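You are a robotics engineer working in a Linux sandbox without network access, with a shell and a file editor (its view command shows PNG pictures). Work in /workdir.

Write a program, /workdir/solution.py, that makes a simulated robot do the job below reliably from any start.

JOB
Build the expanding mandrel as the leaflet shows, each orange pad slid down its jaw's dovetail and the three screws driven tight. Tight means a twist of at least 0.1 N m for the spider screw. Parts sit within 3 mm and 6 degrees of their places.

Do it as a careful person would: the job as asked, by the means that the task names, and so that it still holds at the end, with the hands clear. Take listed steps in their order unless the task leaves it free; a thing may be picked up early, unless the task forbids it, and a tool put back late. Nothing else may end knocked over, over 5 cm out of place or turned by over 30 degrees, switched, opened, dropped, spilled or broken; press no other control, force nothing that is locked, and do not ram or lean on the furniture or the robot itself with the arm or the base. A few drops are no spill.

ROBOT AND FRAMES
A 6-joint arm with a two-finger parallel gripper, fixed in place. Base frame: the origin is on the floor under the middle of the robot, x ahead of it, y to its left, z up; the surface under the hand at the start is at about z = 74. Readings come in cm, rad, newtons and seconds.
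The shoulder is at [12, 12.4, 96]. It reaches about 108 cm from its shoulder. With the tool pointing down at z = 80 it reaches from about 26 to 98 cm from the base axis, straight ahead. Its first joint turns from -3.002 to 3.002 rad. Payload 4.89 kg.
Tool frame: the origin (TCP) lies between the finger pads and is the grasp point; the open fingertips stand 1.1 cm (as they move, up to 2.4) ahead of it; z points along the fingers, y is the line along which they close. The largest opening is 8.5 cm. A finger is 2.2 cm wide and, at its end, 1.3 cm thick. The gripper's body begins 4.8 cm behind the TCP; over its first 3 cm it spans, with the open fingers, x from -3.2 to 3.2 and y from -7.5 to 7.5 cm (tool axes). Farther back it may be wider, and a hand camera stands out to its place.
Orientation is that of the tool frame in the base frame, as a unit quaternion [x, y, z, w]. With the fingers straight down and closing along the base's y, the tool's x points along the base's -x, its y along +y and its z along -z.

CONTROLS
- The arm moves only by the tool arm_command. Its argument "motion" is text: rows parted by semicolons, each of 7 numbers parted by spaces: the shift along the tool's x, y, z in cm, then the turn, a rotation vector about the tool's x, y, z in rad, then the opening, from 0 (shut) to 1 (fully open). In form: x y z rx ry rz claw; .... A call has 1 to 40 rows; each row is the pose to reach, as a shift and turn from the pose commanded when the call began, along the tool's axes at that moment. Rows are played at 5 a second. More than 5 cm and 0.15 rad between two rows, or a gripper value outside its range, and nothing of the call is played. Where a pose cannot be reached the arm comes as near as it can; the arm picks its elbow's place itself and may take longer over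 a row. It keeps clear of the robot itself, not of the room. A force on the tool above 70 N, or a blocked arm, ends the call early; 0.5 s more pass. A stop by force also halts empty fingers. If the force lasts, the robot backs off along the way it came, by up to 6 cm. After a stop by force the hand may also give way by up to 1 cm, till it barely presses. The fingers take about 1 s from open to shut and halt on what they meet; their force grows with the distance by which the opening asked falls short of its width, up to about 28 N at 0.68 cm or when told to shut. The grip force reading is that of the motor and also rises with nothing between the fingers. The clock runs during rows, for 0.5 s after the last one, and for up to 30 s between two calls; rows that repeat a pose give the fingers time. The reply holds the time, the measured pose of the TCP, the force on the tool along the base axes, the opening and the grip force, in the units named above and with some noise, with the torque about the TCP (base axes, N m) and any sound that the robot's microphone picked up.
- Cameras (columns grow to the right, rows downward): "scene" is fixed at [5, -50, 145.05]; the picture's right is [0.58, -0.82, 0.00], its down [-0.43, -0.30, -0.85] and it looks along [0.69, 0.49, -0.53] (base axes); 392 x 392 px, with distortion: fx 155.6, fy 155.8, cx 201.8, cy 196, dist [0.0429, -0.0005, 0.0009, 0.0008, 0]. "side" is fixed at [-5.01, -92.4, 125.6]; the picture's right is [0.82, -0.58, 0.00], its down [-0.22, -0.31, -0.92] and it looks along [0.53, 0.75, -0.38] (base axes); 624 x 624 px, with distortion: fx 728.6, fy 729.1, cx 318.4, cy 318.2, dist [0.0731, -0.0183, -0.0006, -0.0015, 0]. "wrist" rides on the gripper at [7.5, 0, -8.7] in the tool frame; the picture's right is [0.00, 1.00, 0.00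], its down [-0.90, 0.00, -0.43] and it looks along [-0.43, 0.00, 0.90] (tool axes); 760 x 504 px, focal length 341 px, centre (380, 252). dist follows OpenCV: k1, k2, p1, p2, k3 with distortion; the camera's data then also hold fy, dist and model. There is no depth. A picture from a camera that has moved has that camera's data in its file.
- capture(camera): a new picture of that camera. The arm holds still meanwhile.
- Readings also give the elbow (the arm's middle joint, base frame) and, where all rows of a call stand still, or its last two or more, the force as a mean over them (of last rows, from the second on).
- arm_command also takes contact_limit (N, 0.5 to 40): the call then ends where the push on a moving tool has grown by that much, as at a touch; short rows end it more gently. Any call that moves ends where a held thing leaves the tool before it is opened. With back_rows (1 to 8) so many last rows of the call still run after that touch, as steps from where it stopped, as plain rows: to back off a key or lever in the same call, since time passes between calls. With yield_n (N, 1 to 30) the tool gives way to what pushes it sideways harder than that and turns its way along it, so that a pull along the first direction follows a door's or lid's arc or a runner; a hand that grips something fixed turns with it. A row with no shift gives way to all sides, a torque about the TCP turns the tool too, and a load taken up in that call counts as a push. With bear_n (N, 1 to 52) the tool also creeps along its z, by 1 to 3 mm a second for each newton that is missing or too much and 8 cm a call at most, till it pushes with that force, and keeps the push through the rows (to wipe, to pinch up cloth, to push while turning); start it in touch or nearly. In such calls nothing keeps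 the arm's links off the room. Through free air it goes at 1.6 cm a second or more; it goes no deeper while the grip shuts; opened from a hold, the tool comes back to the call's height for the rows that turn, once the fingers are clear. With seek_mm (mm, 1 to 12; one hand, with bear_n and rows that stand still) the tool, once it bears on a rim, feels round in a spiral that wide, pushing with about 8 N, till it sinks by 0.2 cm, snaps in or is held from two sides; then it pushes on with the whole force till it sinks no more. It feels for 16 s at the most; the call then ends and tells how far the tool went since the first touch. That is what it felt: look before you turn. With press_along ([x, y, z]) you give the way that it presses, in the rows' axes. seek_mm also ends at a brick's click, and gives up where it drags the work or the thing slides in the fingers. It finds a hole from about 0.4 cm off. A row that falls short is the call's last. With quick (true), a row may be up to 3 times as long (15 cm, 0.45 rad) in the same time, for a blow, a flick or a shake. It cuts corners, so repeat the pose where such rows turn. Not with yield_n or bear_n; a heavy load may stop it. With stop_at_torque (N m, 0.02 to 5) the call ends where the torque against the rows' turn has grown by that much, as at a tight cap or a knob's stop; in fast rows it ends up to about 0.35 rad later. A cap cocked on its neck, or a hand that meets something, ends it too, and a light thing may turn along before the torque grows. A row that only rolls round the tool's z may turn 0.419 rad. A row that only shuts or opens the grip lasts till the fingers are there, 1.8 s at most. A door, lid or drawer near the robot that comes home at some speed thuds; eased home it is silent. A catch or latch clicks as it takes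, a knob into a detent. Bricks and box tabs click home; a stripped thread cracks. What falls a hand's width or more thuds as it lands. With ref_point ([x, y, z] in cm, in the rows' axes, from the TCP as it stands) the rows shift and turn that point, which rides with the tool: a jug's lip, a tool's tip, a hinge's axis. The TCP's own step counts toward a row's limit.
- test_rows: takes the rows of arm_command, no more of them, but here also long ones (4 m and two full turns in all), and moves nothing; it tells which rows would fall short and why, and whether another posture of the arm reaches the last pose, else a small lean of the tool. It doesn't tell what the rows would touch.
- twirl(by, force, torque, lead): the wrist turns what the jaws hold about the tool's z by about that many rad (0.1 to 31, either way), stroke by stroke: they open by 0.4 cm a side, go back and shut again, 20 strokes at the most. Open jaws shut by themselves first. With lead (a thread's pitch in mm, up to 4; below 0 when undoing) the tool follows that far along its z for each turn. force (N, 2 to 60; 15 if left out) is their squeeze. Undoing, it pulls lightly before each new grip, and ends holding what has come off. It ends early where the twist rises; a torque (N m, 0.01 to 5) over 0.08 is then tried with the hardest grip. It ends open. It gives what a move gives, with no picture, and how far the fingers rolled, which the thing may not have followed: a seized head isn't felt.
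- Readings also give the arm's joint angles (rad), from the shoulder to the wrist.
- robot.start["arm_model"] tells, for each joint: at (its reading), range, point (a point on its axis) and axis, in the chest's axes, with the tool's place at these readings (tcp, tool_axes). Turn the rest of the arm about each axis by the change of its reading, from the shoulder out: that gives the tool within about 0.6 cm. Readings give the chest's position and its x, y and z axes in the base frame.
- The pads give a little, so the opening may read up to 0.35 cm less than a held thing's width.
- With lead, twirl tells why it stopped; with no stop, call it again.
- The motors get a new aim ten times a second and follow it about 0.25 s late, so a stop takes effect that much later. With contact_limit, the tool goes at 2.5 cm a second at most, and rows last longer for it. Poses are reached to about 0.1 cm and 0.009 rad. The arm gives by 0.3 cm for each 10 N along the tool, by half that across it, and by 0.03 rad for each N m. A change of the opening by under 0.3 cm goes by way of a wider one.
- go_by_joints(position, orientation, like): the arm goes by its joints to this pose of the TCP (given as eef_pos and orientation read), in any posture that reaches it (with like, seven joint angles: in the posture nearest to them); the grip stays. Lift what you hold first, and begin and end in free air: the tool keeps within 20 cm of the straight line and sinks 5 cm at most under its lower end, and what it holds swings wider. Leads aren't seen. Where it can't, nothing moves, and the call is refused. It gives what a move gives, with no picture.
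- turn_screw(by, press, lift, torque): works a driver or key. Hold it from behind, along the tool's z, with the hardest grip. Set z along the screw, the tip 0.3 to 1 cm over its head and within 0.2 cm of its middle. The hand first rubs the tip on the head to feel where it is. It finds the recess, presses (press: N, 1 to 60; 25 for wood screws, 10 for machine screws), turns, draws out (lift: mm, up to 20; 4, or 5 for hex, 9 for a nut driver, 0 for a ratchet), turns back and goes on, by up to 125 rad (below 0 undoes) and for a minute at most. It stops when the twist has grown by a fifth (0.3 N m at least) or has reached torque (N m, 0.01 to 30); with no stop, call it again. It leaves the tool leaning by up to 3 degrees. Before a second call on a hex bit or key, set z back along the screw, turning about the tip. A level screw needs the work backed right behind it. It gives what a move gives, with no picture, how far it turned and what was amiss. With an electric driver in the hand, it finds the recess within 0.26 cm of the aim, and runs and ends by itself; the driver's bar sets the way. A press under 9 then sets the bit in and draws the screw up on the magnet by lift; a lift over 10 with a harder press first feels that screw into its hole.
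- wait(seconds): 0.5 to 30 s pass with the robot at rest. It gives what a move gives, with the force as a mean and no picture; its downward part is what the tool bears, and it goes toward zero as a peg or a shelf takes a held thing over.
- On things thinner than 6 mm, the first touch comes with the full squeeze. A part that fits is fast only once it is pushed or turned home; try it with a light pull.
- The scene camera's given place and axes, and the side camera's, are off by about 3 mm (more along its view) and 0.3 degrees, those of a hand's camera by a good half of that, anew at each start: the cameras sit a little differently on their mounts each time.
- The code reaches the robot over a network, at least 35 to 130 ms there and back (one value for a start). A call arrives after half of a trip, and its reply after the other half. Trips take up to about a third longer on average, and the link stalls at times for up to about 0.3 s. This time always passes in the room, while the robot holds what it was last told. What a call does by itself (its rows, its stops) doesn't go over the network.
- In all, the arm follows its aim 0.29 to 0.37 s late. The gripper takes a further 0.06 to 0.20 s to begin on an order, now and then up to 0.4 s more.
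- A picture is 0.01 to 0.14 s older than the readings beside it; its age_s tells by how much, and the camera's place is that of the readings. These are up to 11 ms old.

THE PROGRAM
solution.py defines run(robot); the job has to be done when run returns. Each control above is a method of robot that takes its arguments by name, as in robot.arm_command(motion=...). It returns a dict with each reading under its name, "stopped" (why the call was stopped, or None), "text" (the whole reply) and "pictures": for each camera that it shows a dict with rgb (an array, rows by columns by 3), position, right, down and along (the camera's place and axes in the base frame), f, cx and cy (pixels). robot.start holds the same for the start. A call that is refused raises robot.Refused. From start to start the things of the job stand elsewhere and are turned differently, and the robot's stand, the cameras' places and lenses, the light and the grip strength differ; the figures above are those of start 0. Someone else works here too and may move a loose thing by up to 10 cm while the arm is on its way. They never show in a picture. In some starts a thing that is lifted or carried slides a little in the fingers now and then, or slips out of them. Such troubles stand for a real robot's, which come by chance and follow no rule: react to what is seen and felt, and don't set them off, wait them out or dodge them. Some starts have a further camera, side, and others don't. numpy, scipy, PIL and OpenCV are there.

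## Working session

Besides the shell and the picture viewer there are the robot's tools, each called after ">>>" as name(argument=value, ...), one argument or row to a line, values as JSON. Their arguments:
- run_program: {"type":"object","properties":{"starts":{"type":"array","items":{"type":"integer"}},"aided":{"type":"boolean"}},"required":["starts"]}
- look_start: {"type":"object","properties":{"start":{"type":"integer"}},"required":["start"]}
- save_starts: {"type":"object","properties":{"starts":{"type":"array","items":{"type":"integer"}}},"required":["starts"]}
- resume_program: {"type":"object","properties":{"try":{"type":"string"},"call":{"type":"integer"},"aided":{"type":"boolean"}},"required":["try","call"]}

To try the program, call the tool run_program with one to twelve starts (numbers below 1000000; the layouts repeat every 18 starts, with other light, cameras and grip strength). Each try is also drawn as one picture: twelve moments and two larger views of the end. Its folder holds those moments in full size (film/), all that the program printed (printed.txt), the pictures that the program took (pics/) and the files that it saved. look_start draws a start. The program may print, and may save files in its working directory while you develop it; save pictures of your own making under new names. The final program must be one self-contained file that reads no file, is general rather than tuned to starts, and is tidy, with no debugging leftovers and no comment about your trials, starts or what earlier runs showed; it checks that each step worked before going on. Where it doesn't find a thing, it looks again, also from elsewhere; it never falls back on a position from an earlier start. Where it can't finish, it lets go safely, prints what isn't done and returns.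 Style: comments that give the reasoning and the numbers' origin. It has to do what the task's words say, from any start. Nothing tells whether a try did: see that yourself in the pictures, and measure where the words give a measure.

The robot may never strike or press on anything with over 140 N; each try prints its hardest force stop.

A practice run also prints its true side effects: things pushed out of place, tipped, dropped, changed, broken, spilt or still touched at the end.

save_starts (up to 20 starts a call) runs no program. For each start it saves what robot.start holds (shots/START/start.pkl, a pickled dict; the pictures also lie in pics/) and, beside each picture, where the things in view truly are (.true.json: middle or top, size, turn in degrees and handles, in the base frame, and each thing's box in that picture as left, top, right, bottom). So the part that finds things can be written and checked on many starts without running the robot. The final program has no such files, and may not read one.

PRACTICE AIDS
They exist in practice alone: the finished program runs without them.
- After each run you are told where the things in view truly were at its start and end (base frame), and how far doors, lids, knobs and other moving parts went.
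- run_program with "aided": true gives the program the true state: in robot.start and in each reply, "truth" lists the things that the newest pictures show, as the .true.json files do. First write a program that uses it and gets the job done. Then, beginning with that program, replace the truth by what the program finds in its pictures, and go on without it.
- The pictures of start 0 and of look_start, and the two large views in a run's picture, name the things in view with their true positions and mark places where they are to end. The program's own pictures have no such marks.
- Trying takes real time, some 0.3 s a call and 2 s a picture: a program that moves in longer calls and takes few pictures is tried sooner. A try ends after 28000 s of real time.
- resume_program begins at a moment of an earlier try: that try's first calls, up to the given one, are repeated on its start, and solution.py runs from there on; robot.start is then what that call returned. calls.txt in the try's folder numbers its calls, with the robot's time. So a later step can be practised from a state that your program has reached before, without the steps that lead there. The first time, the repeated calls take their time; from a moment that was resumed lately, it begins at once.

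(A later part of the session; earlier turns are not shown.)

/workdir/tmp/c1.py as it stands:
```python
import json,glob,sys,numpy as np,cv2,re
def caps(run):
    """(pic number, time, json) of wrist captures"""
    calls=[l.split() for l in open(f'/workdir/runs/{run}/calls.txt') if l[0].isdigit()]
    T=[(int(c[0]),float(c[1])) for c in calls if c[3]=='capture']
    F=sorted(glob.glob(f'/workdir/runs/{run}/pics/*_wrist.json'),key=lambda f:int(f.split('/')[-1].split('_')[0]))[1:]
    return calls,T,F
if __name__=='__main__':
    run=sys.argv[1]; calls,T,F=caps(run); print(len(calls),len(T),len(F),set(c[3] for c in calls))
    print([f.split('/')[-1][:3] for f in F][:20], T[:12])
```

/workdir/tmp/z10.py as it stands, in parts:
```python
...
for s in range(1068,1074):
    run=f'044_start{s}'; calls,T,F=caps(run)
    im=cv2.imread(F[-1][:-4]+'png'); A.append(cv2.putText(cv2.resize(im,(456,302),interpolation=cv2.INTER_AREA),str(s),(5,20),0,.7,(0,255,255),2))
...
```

View /workdir/tmp/a.png

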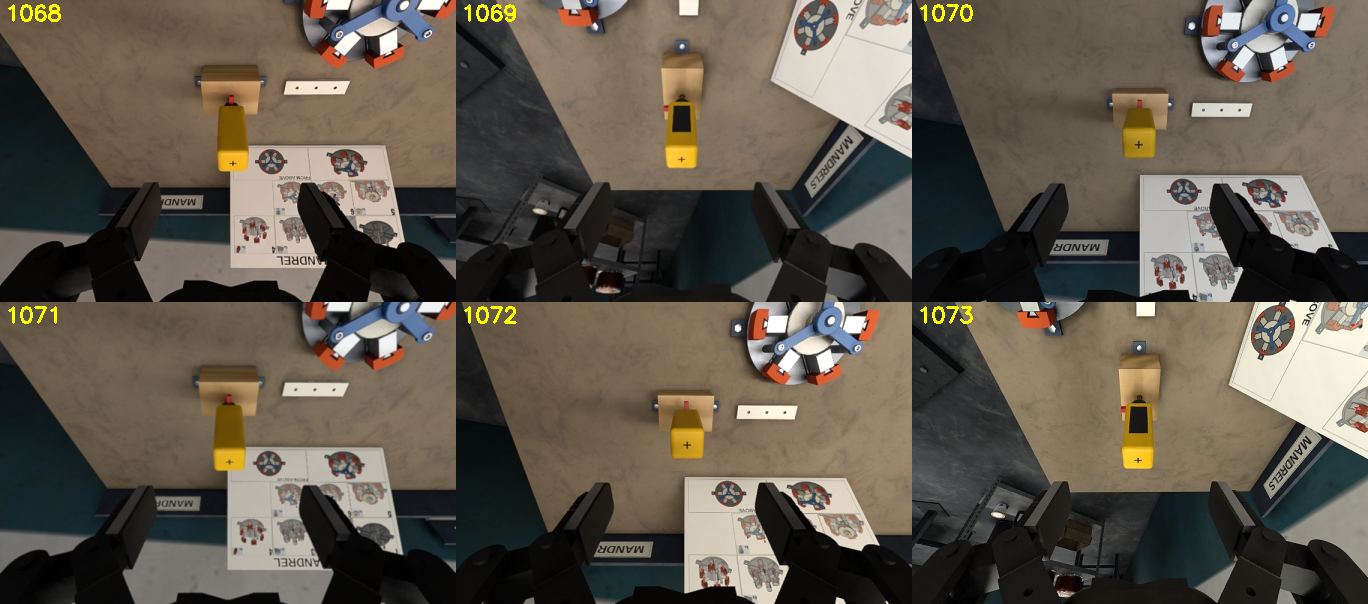

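View /workdir/tmp/b.png

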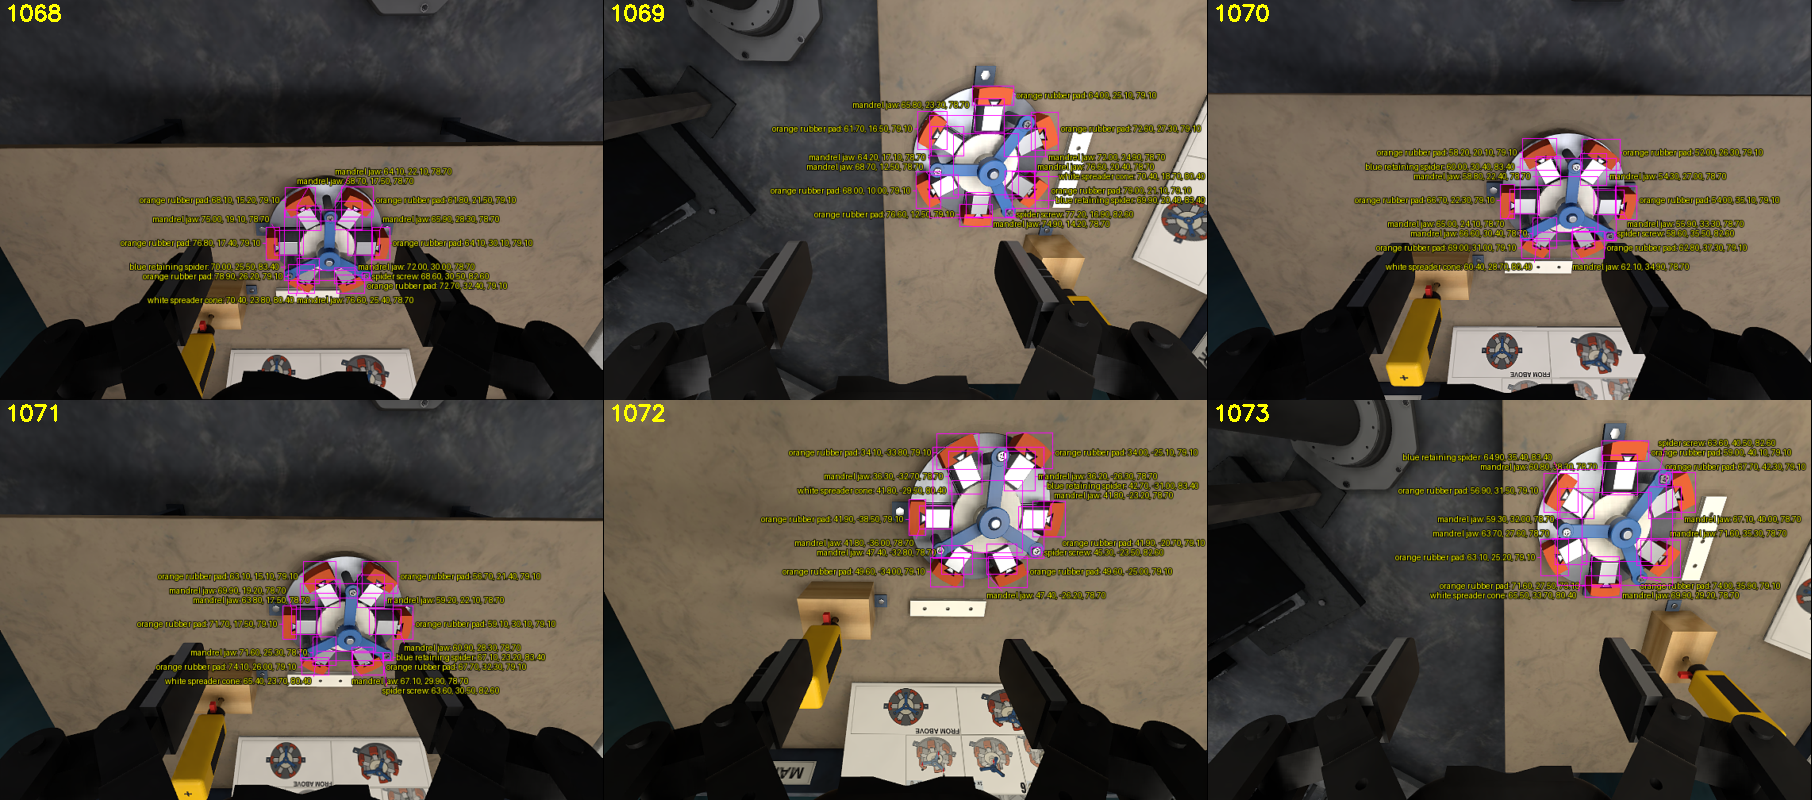

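View /workdir/tmp/sheet1068.png

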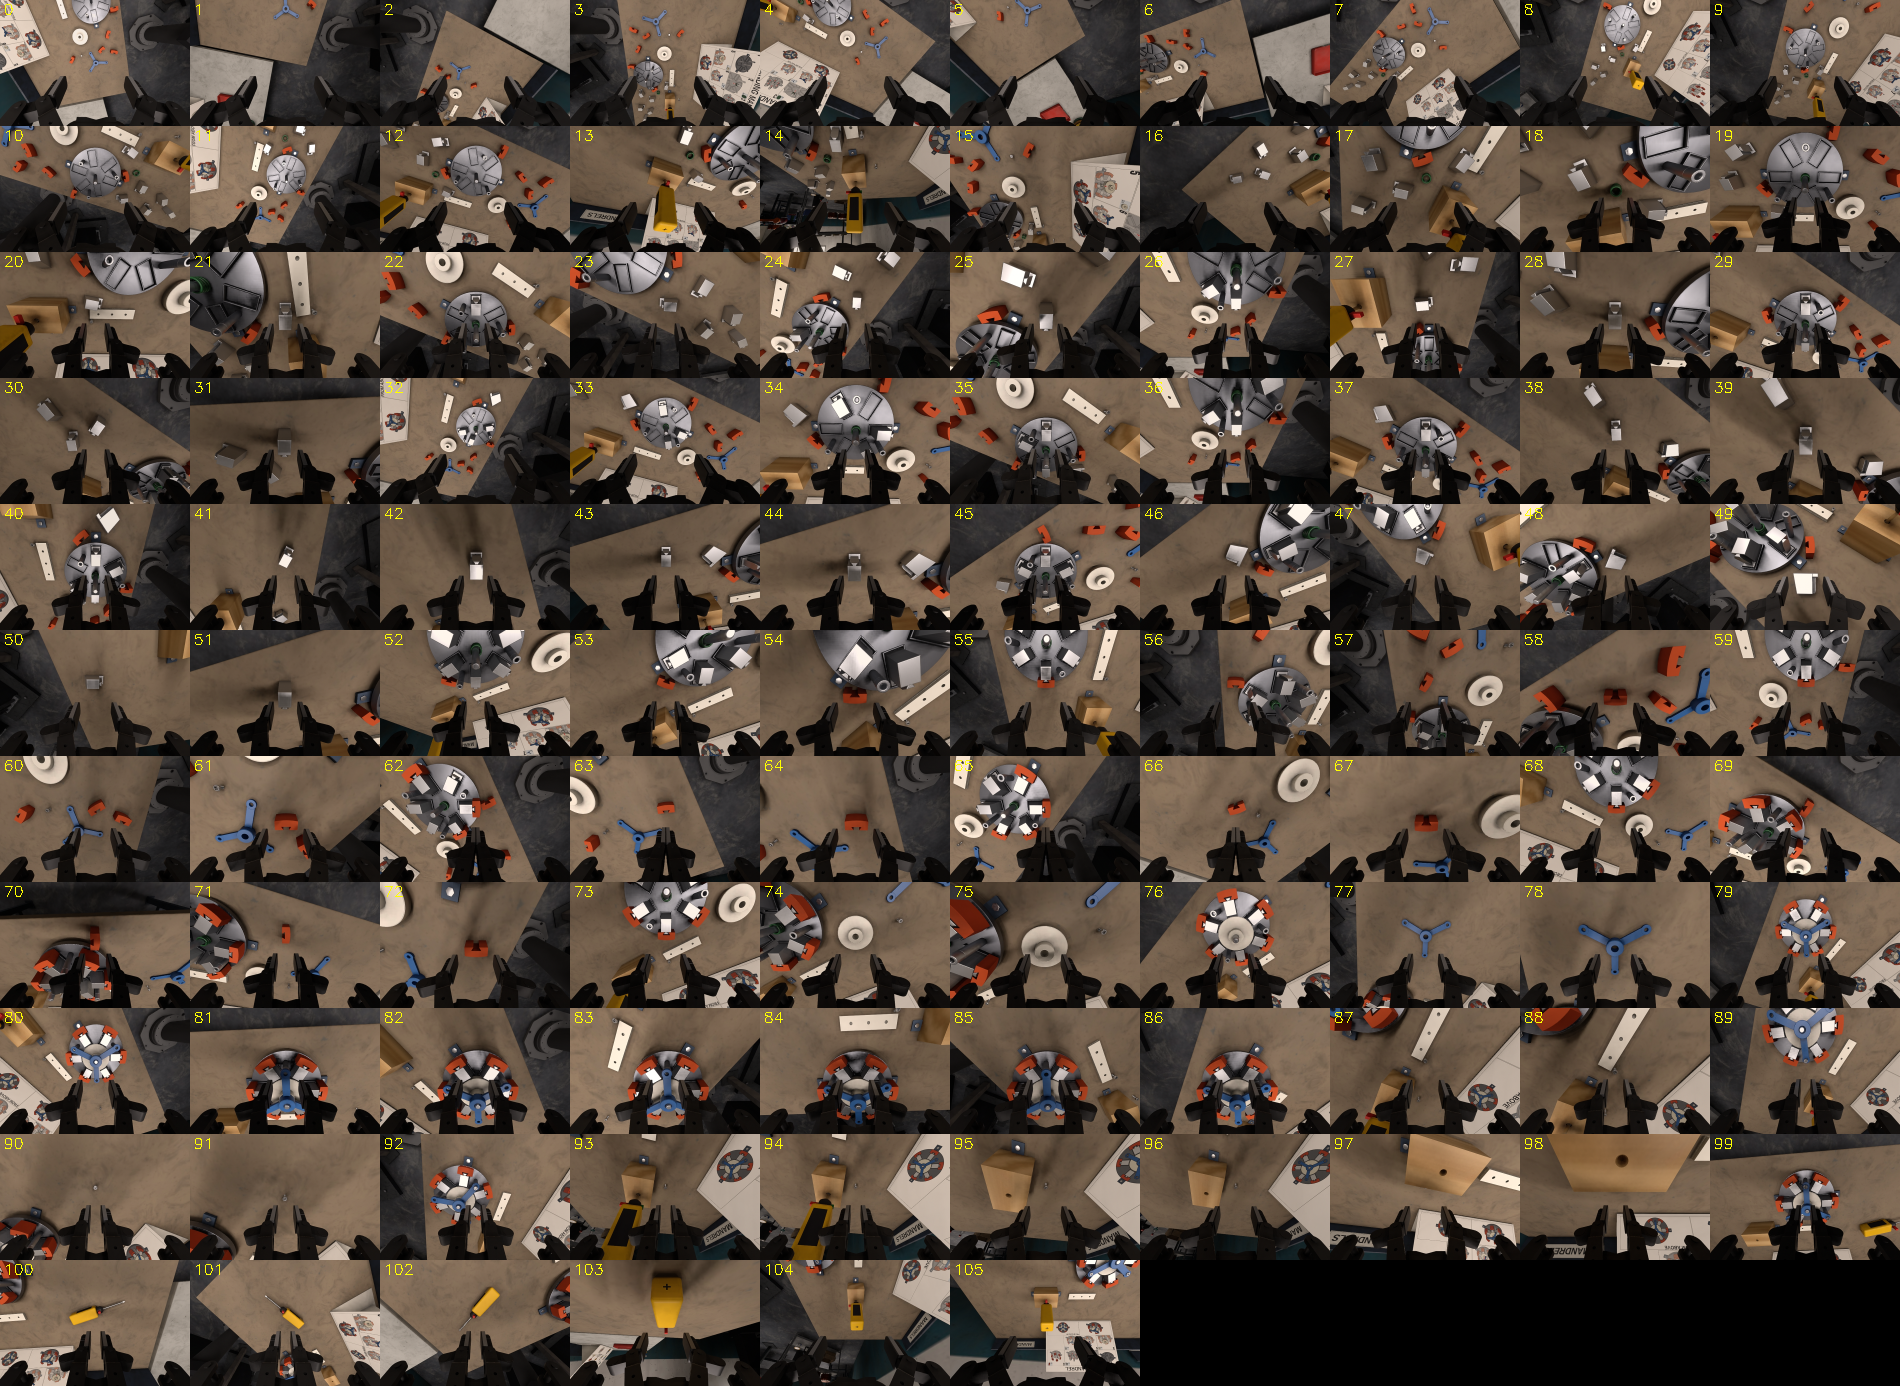

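View /workdir/tmp/sheet1073.png

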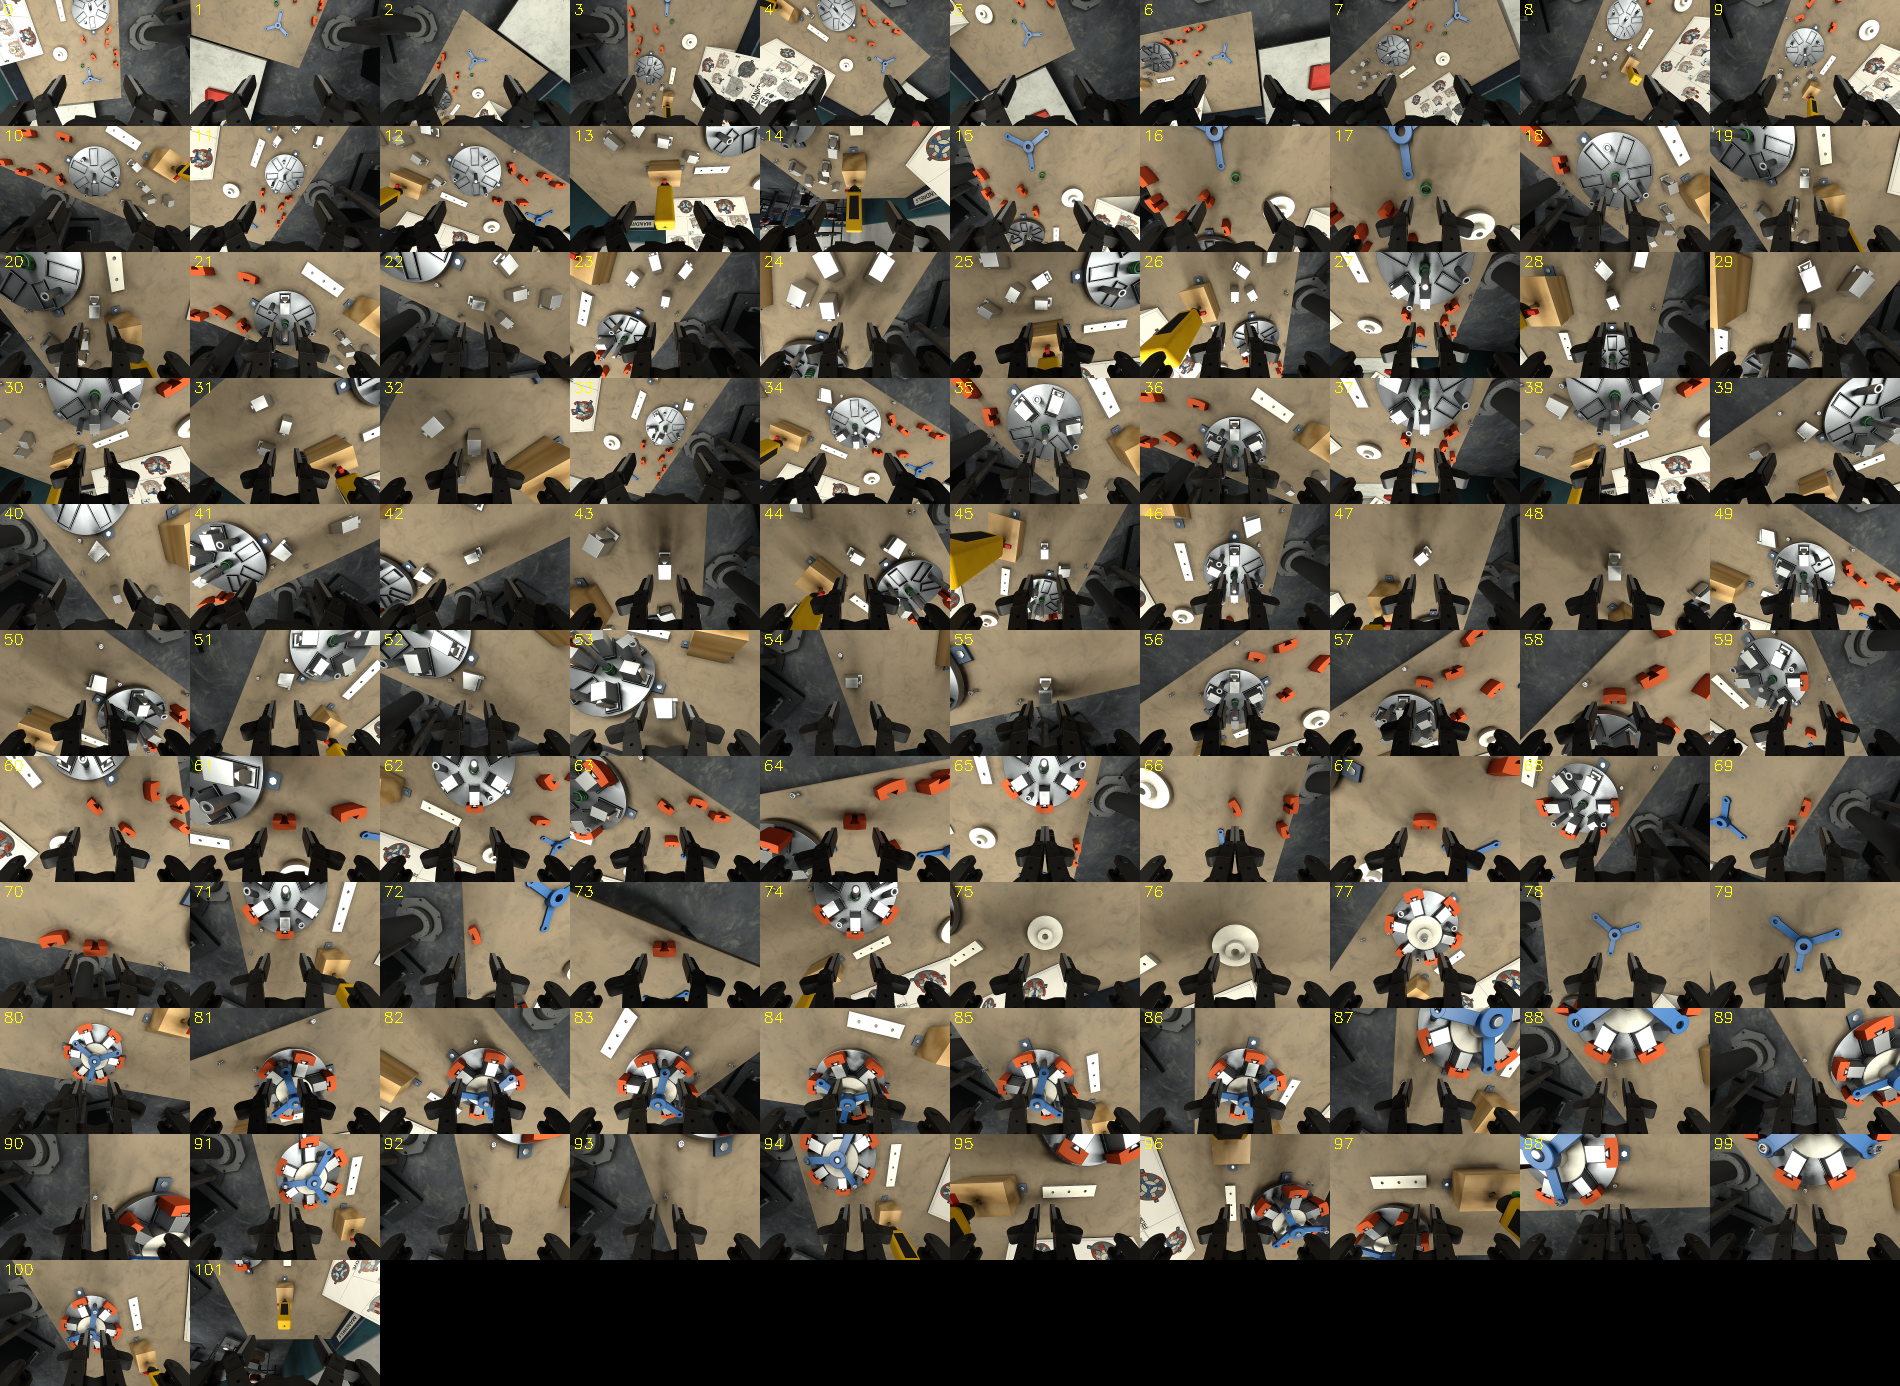

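View /workdir/tmp/sheet1072.png

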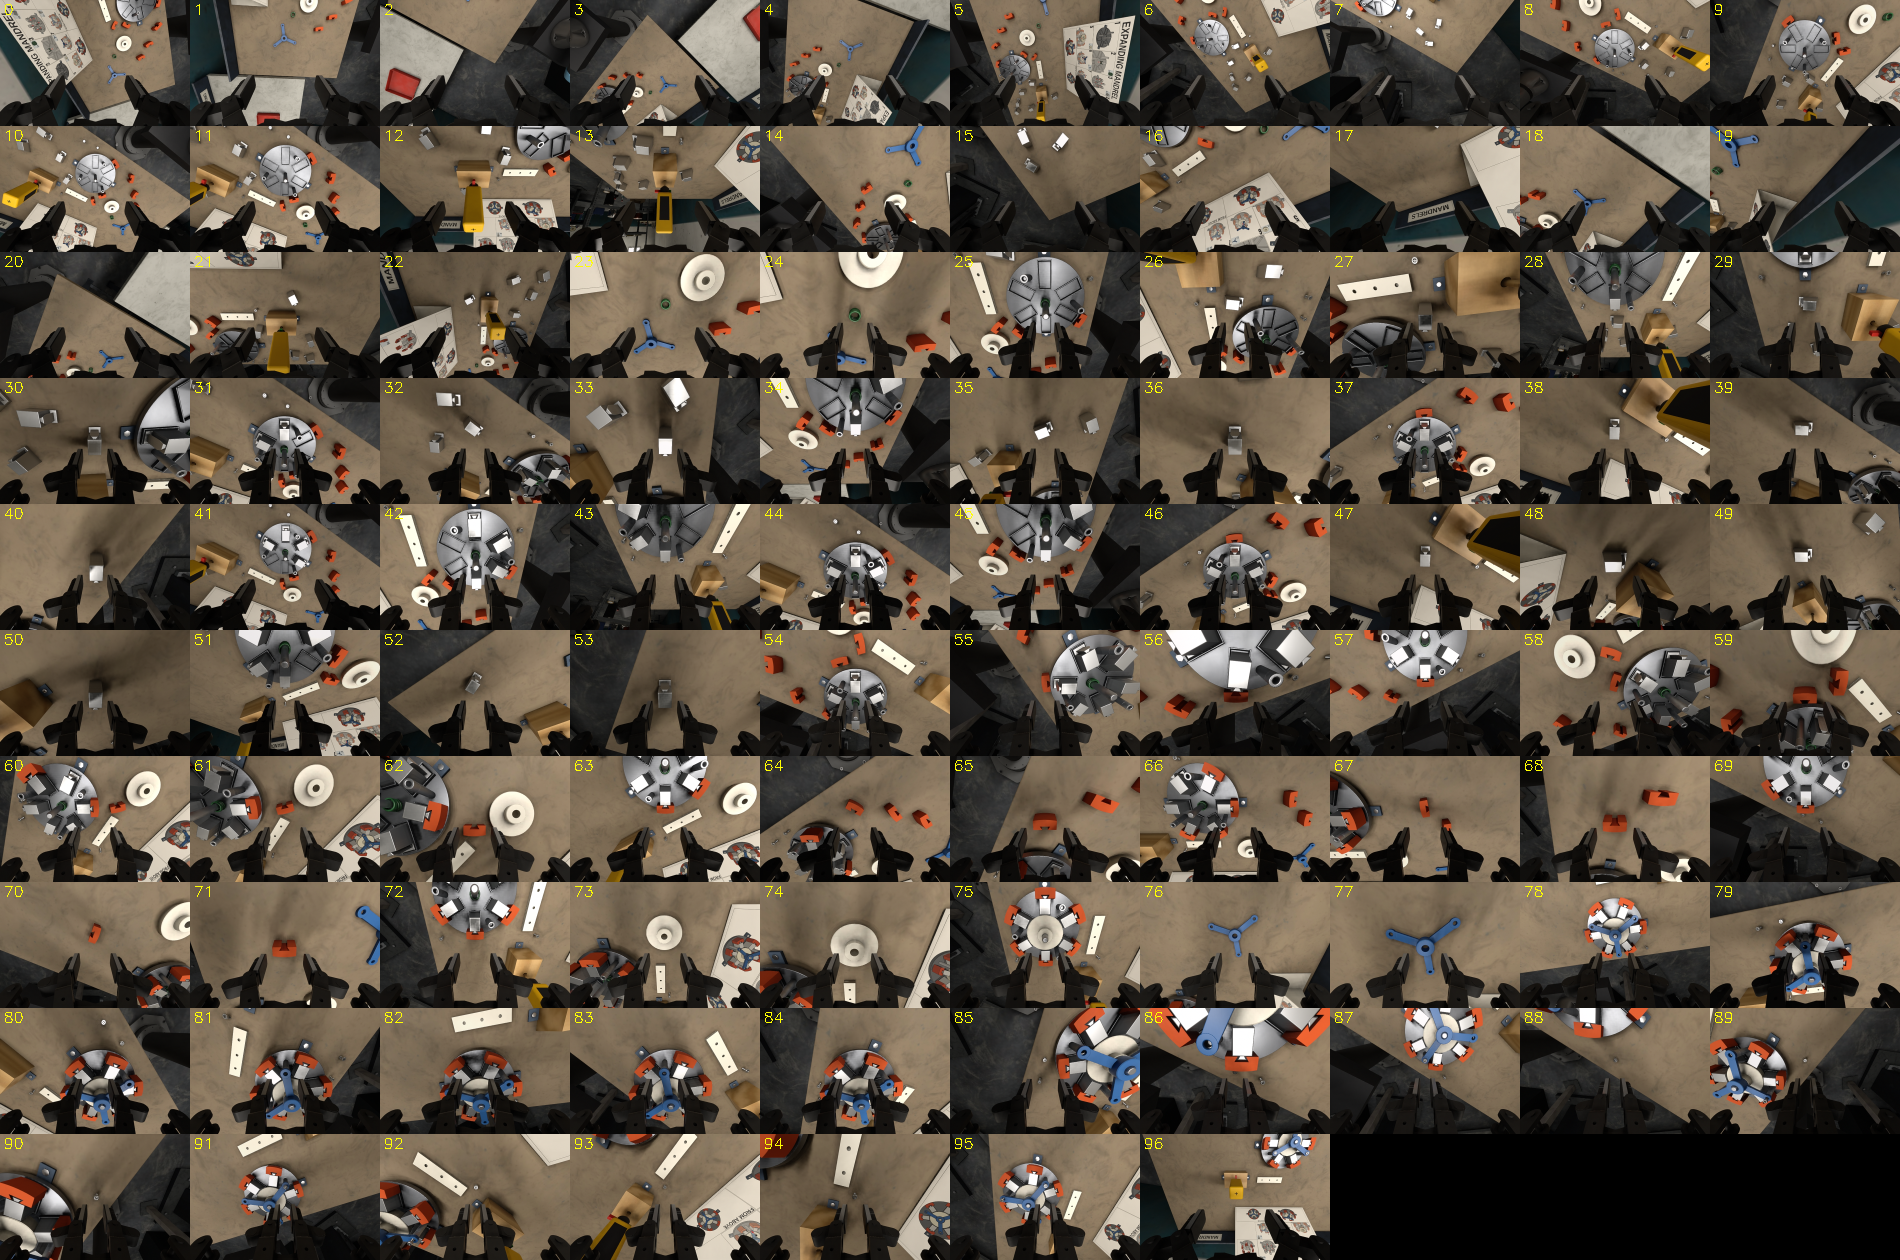

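View /workdir/tmp/sheet1069.png

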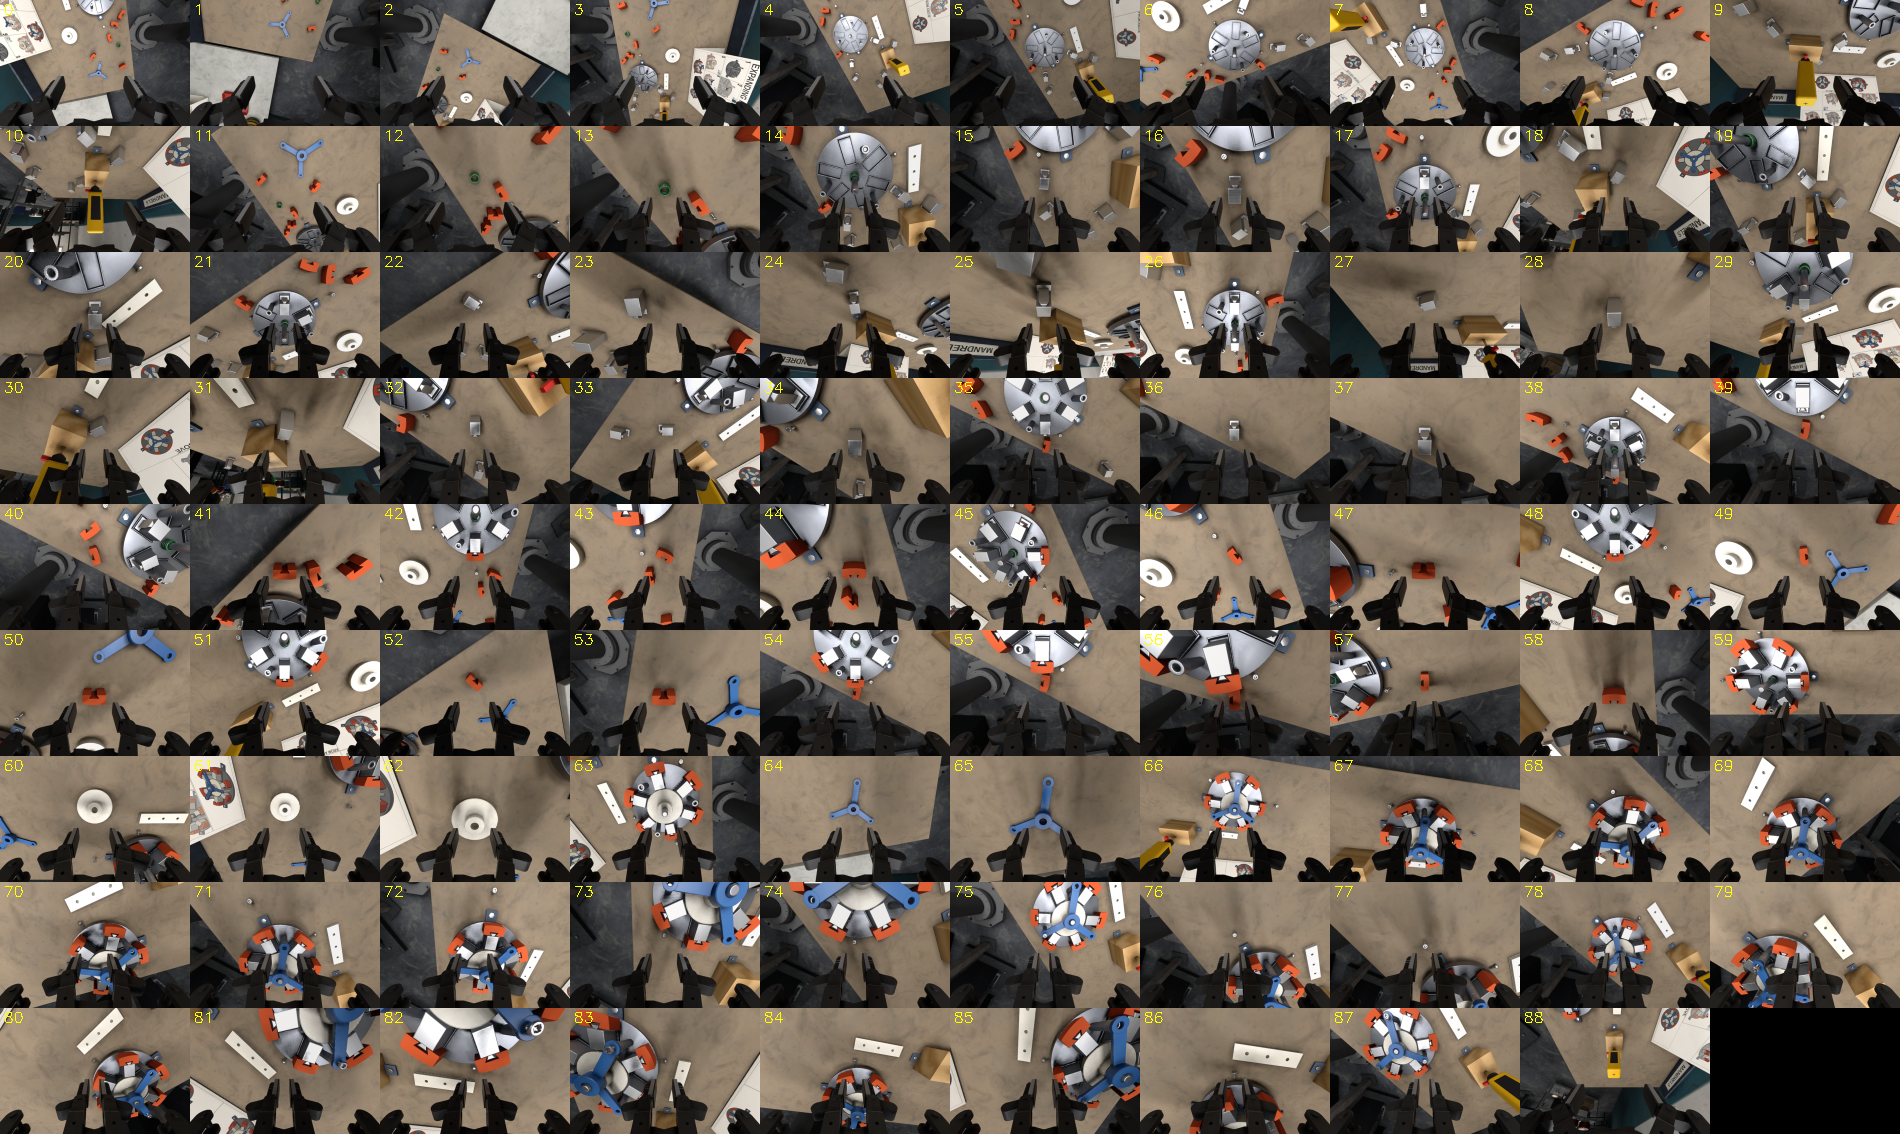

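```bash
cd /workdir; grep -nE "^\s*def " solution.py | grep -iE "driver|aside|lay|park|stand" ; cd tmp; cat > z12.py <<'E'
from c1 import *
S=[(1068,(31,33,46,49)),(1068,(94,96,99,100)),(1073,(32,34,39,53)),(1072,(38,40,41,47)),(1069,(79,82,84,86))]
rows=[]
for s,ks in S:
    calls,T,F=caps(f'044_start{s}')
    print(s,[(k,T[k]) for k in ks])
    rows.append(np.hstack([cv2.putText(cv2.resize(cv2.imread(F[k][:-4]+'png'),(456,302),interpolation=cv2.INTER_AREA),f'{s}:{k}',(5,20),0,.7,(0,255,255),2) for k in ks]))
cv2.imwrite('c.png',np.vstack(rows))
E
python3 z12.py
```

```text
834:def turn_driver(views, driver, ways):
1173:    def play(self, poses, **options):
1528:def plan_stroke(room, grasp, screw, ways, aside):
2027:    def plan_aside(self, thing, but=()):
2134:    def put_aside(self, thing):
2208:    def drawn_driver(self):
2226:    def return_driver(self):
2233:    def stand_driver(self):
2320:    def use_driver(self):
1068 [(31, (126, 296.3)), (33, (137, 320.9)), (46, (258, 539.9)), (49, (264, 572.1))]
1068 [(94, (572, 1206.3)), (96, (587, 1267.2)), (99, (609, 1320.7)), (100, (611, 1324.2))]
1073 [(32, (153, 345.1)), (34, (166, 372.5)), (39, (177, 401.2)), (53, (285, 662.9))]
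1072 [(38, (173, 390.9)), (40, (178, 408.5)), (41, (187, 428.7)), (47, (200, 459.6))]
1069 [(79, (455, 975.6)), (82, (462, 1002.2)), (84, (466, 1011.6)), (86, (472, 1042.2))]
```

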